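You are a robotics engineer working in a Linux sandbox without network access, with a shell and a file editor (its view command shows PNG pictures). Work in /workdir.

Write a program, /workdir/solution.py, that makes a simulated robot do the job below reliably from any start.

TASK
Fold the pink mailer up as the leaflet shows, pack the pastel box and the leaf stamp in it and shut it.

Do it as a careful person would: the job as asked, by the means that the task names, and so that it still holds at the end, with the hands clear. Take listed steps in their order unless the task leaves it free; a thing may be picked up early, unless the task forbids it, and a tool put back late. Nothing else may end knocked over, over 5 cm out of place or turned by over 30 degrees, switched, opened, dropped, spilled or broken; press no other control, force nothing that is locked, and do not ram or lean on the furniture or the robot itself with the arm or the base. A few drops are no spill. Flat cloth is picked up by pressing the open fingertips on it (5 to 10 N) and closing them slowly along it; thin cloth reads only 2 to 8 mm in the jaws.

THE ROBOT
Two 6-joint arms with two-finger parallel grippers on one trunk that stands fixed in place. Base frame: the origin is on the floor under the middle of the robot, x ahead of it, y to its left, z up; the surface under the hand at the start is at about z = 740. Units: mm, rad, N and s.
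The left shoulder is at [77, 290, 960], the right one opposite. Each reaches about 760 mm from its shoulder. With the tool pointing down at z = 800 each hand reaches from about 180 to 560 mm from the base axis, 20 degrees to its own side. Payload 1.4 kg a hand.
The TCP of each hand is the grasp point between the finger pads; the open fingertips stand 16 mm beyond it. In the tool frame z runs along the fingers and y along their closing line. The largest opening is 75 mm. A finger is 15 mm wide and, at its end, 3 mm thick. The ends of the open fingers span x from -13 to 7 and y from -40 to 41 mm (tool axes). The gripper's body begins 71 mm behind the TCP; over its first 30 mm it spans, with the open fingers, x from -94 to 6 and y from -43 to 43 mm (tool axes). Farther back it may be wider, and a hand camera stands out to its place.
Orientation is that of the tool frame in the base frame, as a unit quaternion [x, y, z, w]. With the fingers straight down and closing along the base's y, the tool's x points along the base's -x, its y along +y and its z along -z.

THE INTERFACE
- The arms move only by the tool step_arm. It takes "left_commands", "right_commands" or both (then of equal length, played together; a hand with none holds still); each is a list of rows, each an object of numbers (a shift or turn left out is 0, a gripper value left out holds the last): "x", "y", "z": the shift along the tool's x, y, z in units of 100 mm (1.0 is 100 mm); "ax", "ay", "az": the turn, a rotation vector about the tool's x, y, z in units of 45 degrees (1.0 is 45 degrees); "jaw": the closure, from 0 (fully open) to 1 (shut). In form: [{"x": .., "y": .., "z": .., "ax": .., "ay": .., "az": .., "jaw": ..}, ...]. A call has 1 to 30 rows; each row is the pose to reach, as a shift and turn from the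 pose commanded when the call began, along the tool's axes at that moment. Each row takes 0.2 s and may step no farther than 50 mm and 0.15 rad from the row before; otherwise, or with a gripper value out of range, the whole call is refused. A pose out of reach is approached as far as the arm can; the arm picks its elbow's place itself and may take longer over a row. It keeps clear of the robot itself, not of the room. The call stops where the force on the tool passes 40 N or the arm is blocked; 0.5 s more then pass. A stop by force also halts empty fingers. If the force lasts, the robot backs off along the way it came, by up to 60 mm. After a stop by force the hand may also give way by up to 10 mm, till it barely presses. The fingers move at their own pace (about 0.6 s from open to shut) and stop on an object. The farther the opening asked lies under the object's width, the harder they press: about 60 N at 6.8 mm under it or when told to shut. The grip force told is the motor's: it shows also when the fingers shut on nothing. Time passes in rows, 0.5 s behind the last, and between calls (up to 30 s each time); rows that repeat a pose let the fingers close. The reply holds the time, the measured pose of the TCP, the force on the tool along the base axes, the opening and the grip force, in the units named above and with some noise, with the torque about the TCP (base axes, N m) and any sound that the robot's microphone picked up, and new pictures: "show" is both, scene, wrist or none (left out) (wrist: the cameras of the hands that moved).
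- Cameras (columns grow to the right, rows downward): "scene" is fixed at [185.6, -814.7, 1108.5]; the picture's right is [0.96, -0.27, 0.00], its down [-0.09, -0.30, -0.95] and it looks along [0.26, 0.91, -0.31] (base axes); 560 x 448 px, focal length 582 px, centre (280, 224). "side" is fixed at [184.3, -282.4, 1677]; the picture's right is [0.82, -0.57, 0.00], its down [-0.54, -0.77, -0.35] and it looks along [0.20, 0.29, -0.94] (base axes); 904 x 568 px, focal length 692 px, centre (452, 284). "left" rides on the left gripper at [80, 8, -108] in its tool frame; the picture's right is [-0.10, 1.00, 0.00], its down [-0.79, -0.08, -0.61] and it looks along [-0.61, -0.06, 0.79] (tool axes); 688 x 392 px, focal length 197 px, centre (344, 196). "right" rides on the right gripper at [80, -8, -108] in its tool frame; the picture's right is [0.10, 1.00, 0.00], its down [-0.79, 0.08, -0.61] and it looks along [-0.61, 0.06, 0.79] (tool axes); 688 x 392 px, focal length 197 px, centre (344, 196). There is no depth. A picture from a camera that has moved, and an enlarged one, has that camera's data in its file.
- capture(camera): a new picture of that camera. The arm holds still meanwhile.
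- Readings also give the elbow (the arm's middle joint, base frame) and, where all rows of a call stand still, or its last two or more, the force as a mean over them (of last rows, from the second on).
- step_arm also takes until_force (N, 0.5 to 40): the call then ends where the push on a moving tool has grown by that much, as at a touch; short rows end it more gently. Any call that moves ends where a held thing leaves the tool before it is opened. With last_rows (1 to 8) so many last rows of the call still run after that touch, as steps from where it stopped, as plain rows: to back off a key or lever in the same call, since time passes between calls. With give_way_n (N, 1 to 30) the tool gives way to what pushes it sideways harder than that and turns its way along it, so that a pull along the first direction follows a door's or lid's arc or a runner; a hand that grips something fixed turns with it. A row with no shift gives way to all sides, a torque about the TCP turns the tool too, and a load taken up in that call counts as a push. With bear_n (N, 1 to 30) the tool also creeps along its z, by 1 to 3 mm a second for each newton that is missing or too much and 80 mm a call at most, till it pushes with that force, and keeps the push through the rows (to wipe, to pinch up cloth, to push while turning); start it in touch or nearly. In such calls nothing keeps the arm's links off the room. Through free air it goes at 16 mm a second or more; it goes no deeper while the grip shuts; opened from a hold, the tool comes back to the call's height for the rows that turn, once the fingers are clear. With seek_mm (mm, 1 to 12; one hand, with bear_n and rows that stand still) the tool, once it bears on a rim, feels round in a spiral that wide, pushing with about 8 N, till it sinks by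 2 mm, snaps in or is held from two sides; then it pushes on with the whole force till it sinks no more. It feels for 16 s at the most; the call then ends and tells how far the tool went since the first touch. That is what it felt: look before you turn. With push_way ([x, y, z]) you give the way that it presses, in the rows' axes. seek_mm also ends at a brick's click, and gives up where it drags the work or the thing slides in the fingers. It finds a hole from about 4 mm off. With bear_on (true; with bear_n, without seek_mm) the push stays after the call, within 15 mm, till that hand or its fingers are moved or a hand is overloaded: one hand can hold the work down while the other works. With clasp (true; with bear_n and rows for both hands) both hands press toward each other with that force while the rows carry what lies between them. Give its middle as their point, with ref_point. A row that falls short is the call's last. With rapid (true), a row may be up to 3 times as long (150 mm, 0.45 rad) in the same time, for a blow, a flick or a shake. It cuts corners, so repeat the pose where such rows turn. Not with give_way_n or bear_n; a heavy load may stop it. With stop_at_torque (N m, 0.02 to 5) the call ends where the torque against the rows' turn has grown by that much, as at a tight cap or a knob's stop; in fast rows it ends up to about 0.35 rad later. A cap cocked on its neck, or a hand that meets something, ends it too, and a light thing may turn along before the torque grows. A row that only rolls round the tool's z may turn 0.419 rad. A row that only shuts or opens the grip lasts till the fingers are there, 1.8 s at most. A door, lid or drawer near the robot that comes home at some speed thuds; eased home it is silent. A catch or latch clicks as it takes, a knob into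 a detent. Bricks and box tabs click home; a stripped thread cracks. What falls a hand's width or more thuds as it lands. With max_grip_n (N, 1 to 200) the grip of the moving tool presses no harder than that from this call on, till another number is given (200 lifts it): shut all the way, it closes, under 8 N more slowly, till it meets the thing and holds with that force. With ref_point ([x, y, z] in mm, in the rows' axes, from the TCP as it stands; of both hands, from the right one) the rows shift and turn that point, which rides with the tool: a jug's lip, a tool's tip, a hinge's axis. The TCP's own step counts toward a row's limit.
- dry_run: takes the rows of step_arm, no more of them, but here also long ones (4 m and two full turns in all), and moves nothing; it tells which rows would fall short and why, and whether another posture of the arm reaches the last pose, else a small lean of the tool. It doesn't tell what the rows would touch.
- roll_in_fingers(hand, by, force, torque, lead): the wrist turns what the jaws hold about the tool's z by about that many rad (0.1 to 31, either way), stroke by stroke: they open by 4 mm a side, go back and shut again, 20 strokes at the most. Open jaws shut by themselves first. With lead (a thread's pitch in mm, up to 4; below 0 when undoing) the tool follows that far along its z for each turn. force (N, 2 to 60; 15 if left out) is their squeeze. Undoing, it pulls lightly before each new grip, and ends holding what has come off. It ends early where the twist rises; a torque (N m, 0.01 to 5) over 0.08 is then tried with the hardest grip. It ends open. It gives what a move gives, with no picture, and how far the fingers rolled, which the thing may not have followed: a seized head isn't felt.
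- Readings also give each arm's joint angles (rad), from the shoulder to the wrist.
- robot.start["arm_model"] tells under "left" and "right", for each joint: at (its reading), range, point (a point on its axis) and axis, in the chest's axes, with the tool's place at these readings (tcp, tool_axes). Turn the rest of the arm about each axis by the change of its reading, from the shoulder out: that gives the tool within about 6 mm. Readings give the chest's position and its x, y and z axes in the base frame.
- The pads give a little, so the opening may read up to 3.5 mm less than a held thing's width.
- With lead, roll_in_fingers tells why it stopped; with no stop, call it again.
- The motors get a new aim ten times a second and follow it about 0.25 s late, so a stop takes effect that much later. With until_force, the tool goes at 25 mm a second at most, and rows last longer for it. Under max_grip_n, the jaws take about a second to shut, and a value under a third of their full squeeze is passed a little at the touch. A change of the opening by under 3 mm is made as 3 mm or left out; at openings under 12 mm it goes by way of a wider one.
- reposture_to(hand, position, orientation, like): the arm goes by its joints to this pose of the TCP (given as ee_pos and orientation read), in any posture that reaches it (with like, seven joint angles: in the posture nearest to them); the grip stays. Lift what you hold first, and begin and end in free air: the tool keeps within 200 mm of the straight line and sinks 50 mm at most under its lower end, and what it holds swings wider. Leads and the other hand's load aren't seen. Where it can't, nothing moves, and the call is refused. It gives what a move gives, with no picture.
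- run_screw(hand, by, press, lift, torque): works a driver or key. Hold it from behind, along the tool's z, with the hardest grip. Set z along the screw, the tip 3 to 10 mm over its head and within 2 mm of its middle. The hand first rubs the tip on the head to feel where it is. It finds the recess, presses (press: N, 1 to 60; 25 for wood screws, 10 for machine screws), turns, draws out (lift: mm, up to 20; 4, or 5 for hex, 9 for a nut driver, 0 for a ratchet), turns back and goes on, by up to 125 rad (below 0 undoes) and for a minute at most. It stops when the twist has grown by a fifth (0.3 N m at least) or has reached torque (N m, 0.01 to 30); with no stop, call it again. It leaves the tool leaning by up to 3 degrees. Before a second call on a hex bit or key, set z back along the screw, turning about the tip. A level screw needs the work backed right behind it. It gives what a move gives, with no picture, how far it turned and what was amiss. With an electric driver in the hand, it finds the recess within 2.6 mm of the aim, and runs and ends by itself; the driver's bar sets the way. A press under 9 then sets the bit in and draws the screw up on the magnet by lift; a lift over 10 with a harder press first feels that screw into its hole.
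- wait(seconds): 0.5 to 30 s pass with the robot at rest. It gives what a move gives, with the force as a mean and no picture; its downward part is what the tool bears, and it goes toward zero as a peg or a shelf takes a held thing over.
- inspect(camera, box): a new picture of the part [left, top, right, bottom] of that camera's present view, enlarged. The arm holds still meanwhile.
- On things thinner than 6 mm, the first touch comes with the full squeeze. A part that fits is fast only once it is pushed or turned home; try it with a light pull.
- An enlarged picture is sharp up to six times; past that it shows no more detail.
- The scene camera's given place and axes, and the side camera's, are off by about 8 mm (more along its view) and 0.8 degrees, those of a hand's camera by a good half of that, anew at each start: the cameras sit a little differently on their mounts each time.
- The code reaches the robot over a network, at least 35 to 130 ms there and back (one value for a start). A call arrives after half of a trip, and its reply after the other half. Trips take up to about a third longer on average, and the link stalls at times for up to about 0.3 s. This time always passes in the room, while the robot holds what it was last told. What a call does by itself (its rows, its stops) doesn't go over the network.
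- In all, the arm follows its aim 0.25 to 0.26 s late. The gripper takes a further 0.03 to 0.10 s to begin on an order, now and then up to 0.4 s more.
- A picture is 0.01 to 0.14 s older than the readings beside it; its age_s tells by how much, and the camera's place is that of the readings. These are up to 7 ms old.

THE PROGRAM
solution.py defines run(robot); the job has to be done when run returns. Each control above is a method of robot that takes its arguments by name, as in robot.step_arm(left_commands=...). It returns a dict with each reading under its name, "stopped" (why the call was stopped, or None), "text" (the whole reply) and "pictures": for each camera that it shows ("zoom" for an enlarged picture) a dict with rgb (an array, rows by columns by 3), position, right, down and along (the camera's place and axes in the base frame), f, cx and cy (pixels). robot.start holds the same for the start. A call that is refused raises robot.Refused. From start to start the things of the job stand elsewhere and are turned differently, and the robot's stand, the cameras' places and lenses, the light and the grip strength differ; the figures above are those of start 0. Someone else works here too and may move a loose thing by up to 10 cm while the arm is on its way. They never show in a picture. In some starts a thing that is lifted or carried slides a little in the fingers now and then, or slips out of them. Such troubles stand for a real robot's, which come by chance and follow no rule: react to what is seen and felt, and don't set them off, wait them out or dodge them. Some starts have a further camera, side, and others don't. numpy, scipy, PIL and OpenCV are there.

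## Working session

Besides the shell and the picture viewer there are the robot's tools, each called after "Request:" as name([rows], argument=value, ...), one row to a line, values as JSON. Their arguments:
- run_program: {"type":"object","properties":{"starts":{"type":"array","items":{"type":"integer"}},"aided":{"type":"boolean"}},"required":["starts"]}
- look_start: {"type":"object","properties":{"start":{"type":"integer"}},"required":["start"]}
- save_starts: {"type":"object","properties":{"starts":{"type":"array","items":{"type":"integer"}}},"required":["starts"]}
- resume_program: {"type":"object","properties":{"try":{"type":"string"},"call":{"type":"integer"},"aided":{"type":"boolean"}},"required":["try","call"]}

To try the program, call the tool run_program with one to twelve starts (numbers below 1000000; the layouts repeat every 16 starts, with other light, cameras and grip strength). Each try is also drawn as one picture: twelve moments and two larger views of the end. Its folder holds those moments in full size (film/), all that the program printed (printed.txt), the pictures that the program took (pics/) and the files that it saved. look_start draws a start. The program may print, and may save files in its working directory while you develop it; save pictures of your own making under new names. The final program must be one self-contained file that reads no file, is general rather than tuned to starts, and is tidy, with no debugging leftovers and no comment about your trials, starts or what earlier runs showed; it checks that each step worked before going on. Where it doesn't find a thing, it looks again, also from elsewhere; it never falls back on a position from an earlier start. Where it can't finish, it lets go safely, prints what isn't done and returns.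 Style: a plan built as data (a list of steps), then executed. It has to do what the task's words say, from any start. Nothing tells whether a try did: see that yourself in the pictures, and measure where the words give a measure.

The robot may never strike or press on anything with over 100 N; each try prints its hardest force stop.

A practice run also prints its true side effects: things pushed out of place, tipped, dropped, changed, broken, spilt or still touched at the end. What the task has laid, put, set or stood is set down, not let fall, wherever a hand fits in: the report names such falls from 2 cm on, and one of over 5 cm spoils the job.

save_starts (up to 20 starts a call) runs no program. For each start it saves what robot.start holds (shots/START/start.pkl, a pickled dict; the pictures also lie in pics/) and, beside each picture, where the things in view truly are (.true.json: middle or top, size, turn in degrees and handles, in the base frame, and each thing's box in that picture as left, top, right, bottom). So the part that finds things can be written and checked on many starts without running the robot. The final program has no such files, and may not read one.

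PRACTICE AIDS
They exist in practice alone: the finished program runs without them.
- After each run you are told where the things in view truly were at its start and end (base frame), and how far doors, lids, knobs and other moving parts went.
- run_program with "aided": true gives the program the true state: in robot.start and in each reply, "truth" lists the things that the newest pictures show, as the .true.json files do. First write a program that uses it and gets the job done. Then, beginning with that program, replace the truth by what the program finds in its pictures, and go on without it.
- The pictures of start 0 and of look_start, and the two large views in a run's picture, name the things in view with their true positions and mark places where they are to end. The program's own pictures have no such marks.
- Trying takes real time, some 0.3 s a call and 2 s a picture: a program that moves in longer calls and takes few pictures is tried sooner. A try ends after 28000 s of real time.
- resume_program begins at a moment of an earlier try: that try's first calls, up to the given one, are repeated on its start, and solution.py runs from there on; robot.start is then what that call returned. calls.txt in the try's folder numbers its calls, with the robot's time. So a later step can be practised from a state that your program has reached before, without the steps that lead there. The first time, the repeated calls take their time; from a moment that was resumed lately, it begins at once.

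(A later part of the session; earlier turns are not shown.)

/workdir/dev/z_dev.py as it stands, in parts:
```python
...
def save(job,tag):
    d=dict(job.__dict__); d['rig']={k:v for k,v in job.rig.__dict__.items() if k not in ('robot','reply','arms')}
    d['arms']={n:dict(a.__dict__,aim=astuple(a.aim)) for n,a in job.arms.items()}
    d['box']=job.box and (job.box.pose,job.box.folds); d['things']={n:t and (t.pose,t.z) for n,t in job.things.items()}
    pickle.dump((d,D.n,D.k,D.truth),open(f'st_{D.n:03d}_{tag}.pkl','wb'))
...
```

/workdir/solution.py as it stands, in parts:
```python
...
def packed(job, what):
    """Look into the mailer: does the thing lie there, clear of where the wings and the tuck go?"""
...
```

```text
truly, parts that move: pink mailer left inner wall turns from 90 (shut) to 0 (open) degrees: -0 at the start, -0.1 to 108.9 on the way, 85.1 at the end; pink mailer right front ear turns from 90 (shut) to 0 (open) degrees: -0 at the start, -27.9 to 156.8 on the way, 89.4 at the end; pink mailer left wall top turns from 90 (shut) to 0 (open) degrees: -0 at the start, -0 to 99 on the way, 94.2 at the end; pink mailer right inner wall turns from 90 (shut) to 0 (open) degrees: -0 at the start, -0.1 to 109.3 on the way, 85.9 at the end; pink mailer right wall top turns from 90 (shut) to 0 (open) degrees: -0 at the start, -0 to 99.3 on the way, 93.4 at the end; pink mailer front wall turns from 90 (shut) to 0 (open) degrees: 0 at the start, 0 to 148.7 on the way, 89.3 at the end; pink mailer right outer wall turns from 90 (shut) to 0 (open) degrees: -0 at the start, -0.2 to 90.4 on the way, 89.6 at the end; pink mailer left outer wall turns from 90 (shut) to 0 (open) degrees: -0 at the start, -0.2 to 90.4 on the way, 89.6 at the end
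pack the leaf stamp: a finger came down on the leaf stamp
The mailer is folded, packed and shut.

start 307: the program ran to its end; ended at 1247 s after 528 calls; force stops 0; side effects: none; picture: runs/110_start307/film.png
truly, at the start (base frame, mm): pink mailer middle [375.0, -65.0, 741.0], turned -95.0 degrees; pastel box middle [371.0, 290.0, 749.0], turned -29.0 degrees; pink mailer inside top [379.0, -66.0, 743.0], turned -95.0 degrees; leaf stamp middle [412.0, -328.0, 749.0], turned -77.0 degrees; pink mailer left front ear middle [303.0, 48.0, 741.0], turned to -0.0 degrees (shut 90.0, open 0.0); pink mailer right front ear middle [286.0, -166.0, 741.0], turned to -0.0 degrees (shut 90.0, open 0.0); pink mailer right outer wall middle [365.0, -184.0, 741.0], turned to -0.0 degrees (shut 90.0, open 0.0); pink mailer front wall middle [293.0, -59.0, 741.0], turned to 0.0 degrees (shut 90.0, open 0.0); pink mailer right wall top middle [363.0, -218.0, 741.0], turned to -0.0 degrees (shut 90.0, open 0.0); pink mailer left outer wall middle [384.0, 53.0, 741.0], turned to -0.0 degrees (shut 90.0, open 0.0); pink mailer left wall top middle [387.0, 87.0, 741.0], turned to -0.0 degrees (shut 90.0, open 0.0); pink mailer right inner wall middle [360.0, -251.0, 741.0], turned to -0.0 degrees (shut 90.0, open 0.0); pink mailer left inner wall middle [389.0, 120.0, 741.0], turned to -0.0 degrees (shut 90.0, open 0.0); pink mailer right back ear middle [447.0, -179.0, 741.0], turned to 0.0 degrees (shut 90.0, open 0.0); pink mailer back wall middle [457.0, -72.0, 741.0], turned to -0.0 degrees (shut 90.0, open 0.0); pink mailer left back ear middle [463.0, 35.0, 741.0], turned to 0.0 degrees (shut 90.0, open 0.0)
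truly, at the end (base frame, mm): pink mailer middle [369.0, -2.0, 741.0], turned -89.0 degrees; pastel box middle [366.0, 5.0, 752.0], turned -89.0 degrees; pink mailer inside top [373.0, -2.0, 743.0], turned -89.0 degrees; leaf stamp middle [366.0, -13.0, 770.0], turned 91.0 degrees; pink mailer right wall top middle [370.0, -87.0, 802.0], turned to 93.2 degrees (shut 90.0, open 0.0); pink mailer left wall top middle [367.0, 83.0, 802.0], turned to 94.0 degrees (shut 90.0, open 0.0); pink mailer right outer wall middle [370.0, -91.0, 772.0], turned to 89.6 degrees (shut 90.0, open 0.0); pink mailer right front ear middle [341.0, -88.0, 771.0], turned to 89.4 degrees (shut 90.0, open 0.0); pink mailer left outer wall middle [367.0, 86.0, 772.0], turned to 89.6 degrees (shut 90.0, open 0.0); pink mailer left front ear middle [338.0, 82.0, 771.0], turned to 89.4 degrees (shut 90.0, open 0.0); pink mailer right inner wall middle [370.0, -83.0, 772.0], turned to 86.2 degrees (shut 90.0, open 0.0); pink mailer right lid wing middle [371.0, -78.0, 778.0], turned to 92.4 degrees (shut 90.0, open 0.0); pink mailer left inner wall middle [367.0, 79.0, 772.0], turned to 85.3 degrees (shut 90.0, open 0.0); pink mailer left lid wing middle [368.0, 73.0, 778.0], turned to 93.8 degrees (shut 90.0, open 0.0); pink mailer right back ear middle [399.0, -87.0, 770.0], turned to 89.5 degrees (shut 90.0, open 0.0); pink mailer left back ear middle [395.0, 84.0, 770.0], turned to 89.5 degrees (shut 90.0, open 0.0)
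truly, parts that move: pink mailer left front ear turns from 90 (shut) to 0 (open) degrees: -0 at the start, -27.8 to 157.8 on the way, 89.4 at the end; pink mailer right front ear turns from 90 (shut) to 0 (open) degrees: -0 at the start, -27.8 to 156.8 on the way, 89.4 at the end; pink mailer right outer wall turns from 90 (shut) to 0 (open) degrees: -0 at the start, -0.2 to 90.4 on the way, 89.6 at the end; pink mailer front wall turns from 90 (shut) to 0 (open) degrees: 0 at the start, 0 to 148.6 on the way, 89.3 at the end; pink mailer right wall top turns from 90 (shut) to 0 (open) degrees: -0 at the start, -0 to 99.4 on the way, 93.2 at the end; pink mailer left outer wall turns from 90 (shut) to 0 (open) degrees: -0 at the start, -0.2 to 90.4 on the way, 89.6 at the end; pink mailer left wall top turns from 90 (shut) to 0 (open) degrees: -0 at the start, -0 to 99.2 on the way, 94 at the end; pink mailer right inner wall turns from 90 (shut) to 0 (open) degrees: -0 at the start, -0.1 to 108.5 on the way, 86.2 at the end
The mailer is folded, packed and shut.
```

```bash
cd /workdir; cmp solution.py old/final_110.py && cmp solution.py runs/110_start307/solution.py && echo same; grep -n "pickle\|open(\|truth" solution.py; for s in 300 304; do echo $s; grep -n -i -B2 -A3 "stop\|reposture" runs/110_start$s/calls.txt | tail -22 | tr '\n' ';' | cut -c1-700; echo; done; ls runs/110_start295/film; ls runs/110_start295/pics | grep png | tail -22 | tr '\n' ' '
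python3 - <<'E'
from PIL import Image, ImageDraw
import glob
S=[295,296,298,299,300,301,302,303,304,305,306,307]
o=Image.new('RGB',(1600,900))
for k,s in enumerate(S):
    f=sorted(glob.glob(f'/workdir/runs/110_start{s}/pics/*_left.png'),key=lambda p:int(p.split('/')[-1].split('_')[0]))[-2]
    im=Image.open(f).convert('RGB').crop((170,20,520,282)).resize((400,300)); ImageDraw.Draw(im).text((5,5),str(s),fill='yellow')
    o.paste(im,((k%4)*400,(k//4)*300))
o.save('/tmp/ends.png')
o=Image.new('RGB',(1500,760))
for k,s in enumerate(S[:3]):
    for j,c in enumerate(('left','right')):
        f=sorted(glob.glob(f'/workdir/runs/110_start{s}/pics/*_{c}.png'),key=lambda p:int(p.split('/')[-1].split('_')[0]))[-3]
        im=Image.open(f).convert('RGB').crop((170,20,520,286)).resize((500,380)); ImageDraw.Draw(im).text((5,5),f'{s} {c}',fill='yellow')
        o.paste(im,(k*500,j*380))
o.save('/tmp/packed.png')
E
```

```text
same
1772:def is_open(job, name):
300
1:1 1.1 s reposture_to;2:2 1.9 s reposture_to;3-3 4.2 s step_arm;4-4 4.2 s capture;5-5 4.4 s capture;--;83-83 158.3 s capture;84-84 158.5 s capture;85:85 159.8 s reposture_to;86:86 160.6 s reposture_to;87-87 163.2 s step_arm;88-88 163.3 s capture;89-89 163.4 s capture;--;169-169 318.4 s step_arm;170-170 319.3 s step_arm;171:171 320.2 s reposture_to;172:172 321.0 s reposture_to;173:173 321.8 s reposture_to;174-174 324.2 s step_arm;175-175 326.6 s step_arm;176-176 331.2 s wait;

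304
1:1 1.1 s reposture_to;2:2 1.9 s reposture_to;3-3 4.1 s step_arm;4-4 4.2 s capture;5-5 4.2 s capture;--;129-129 214.9 s capture;130-130 215.0 s capture;131:131 216.3 s reposture_to;132:132 217.1 s reposture_to;133-133 219.6 s step_arm;134-134 219.7 s capture;135-135 219.8 s capture;--;245-245 437.6 s step_arm;246-246 442.1 s step_arm;247:247 442.9 s reposture_to;248:248 443.6 s reposture_to;249:249 444.4 s reposture_to;250-250 445.6 s step_arm;251-251 450.4 s step_arm;252-252 457.9 s wait;

00_0s.png
01_69s.png
02_124s.png
03_232s.png
04_415s.png
05_541s.png
06_690s.png
07_801s.png
08_984s.png
09_1207s.png
10_1277s.png
11_1366s.png
494_right.png 495_scene.png 501_left.png 502_right.png 503_scene.png 505_left.png 523_left.png 532_left.png 533_right.png 534_scene.png 536_left.png 540_right.png 558_right.png 568_left.png 569_right.png 570_scene.png 572_left.png 591_left.png 592_right.png 593_scene.png 595_left.png 596_right.png 
```

View /tmp/ends.png

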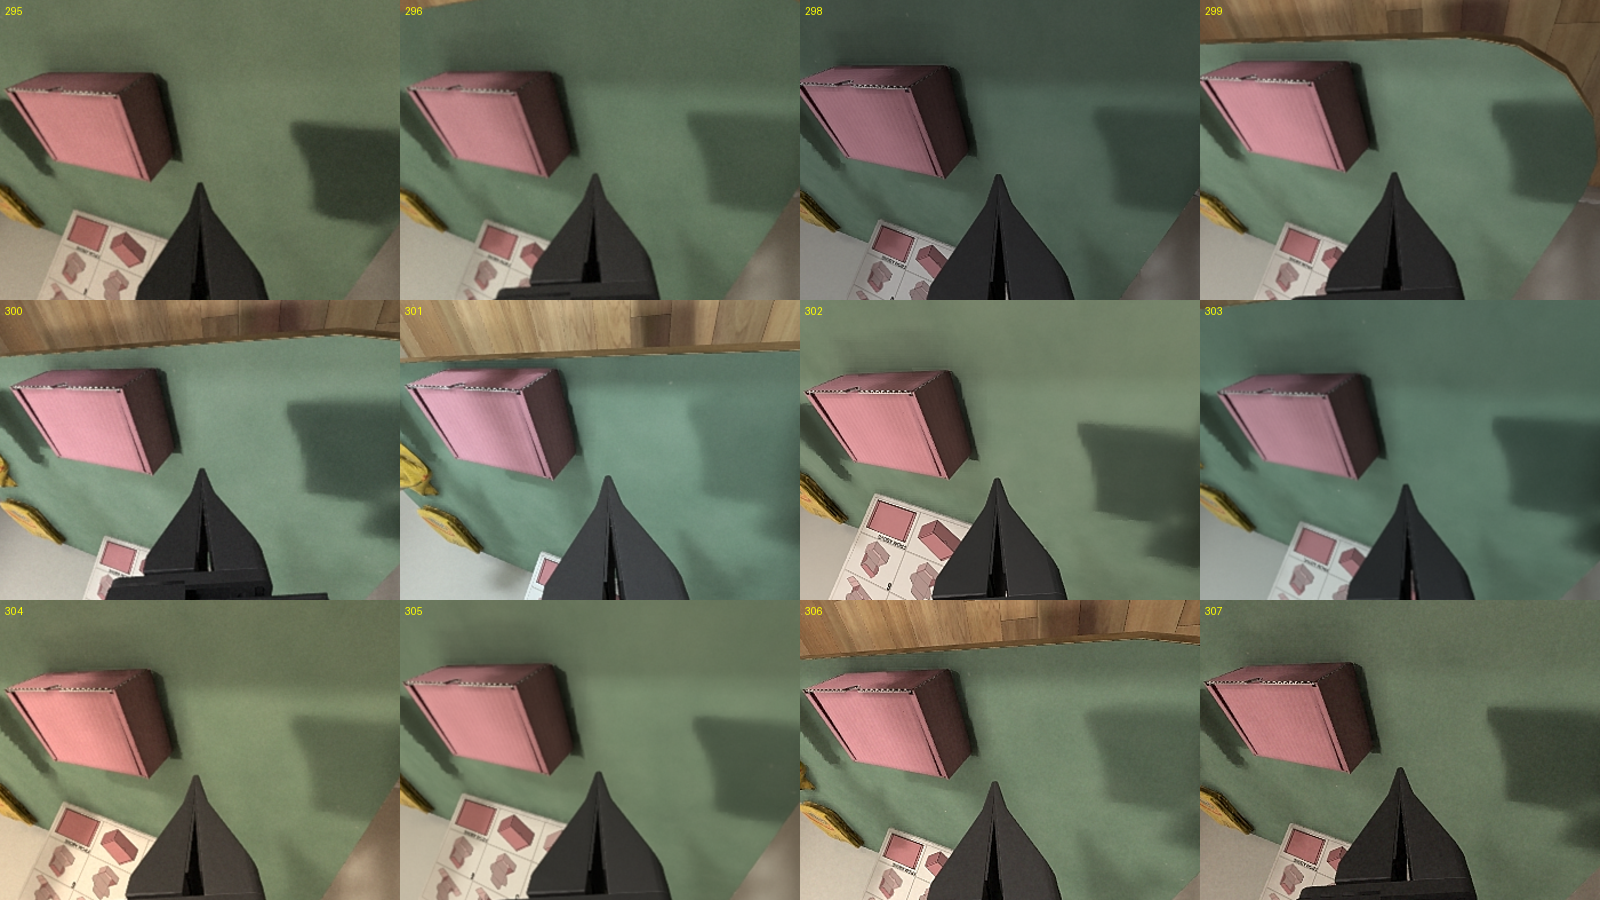

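View /tmp/packed.png

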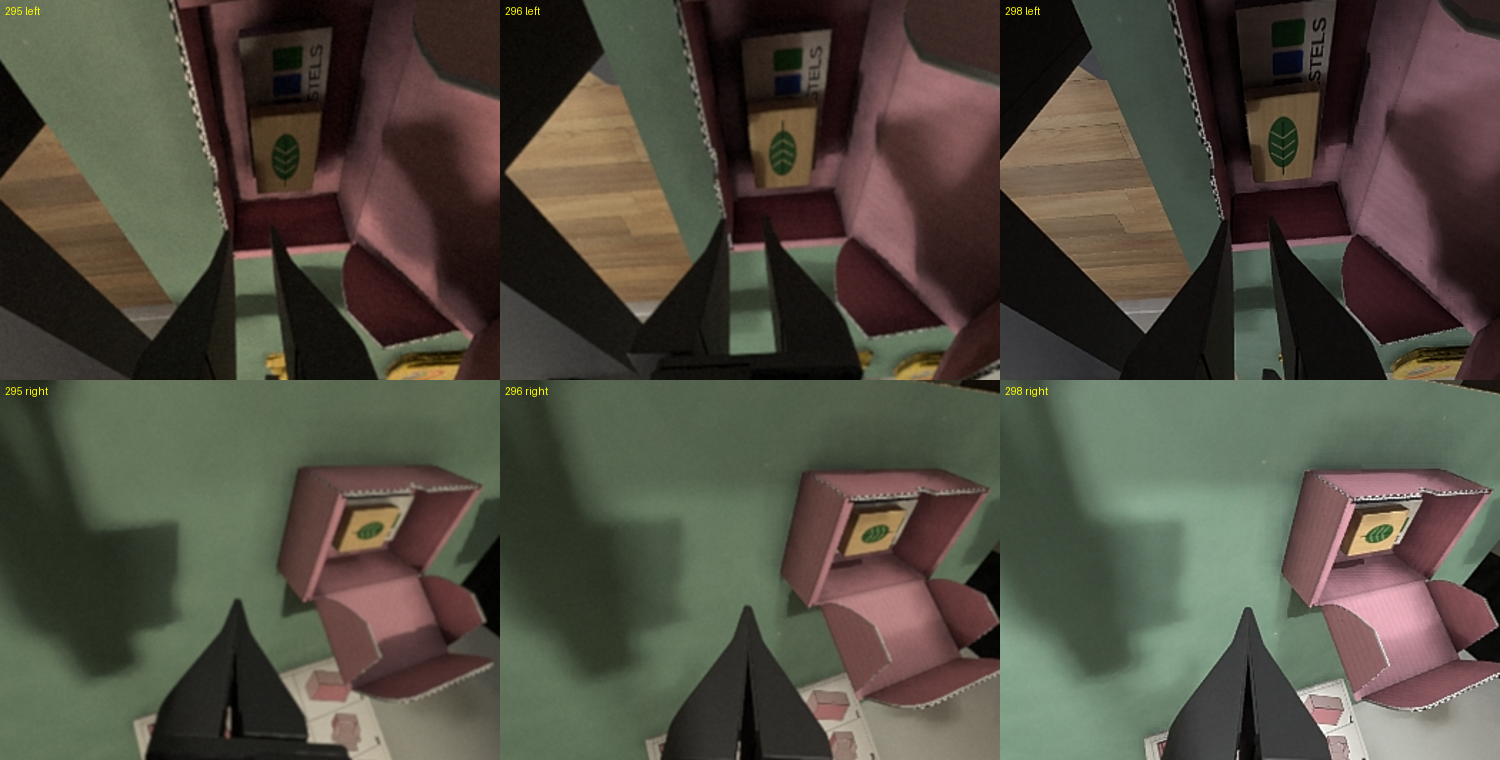

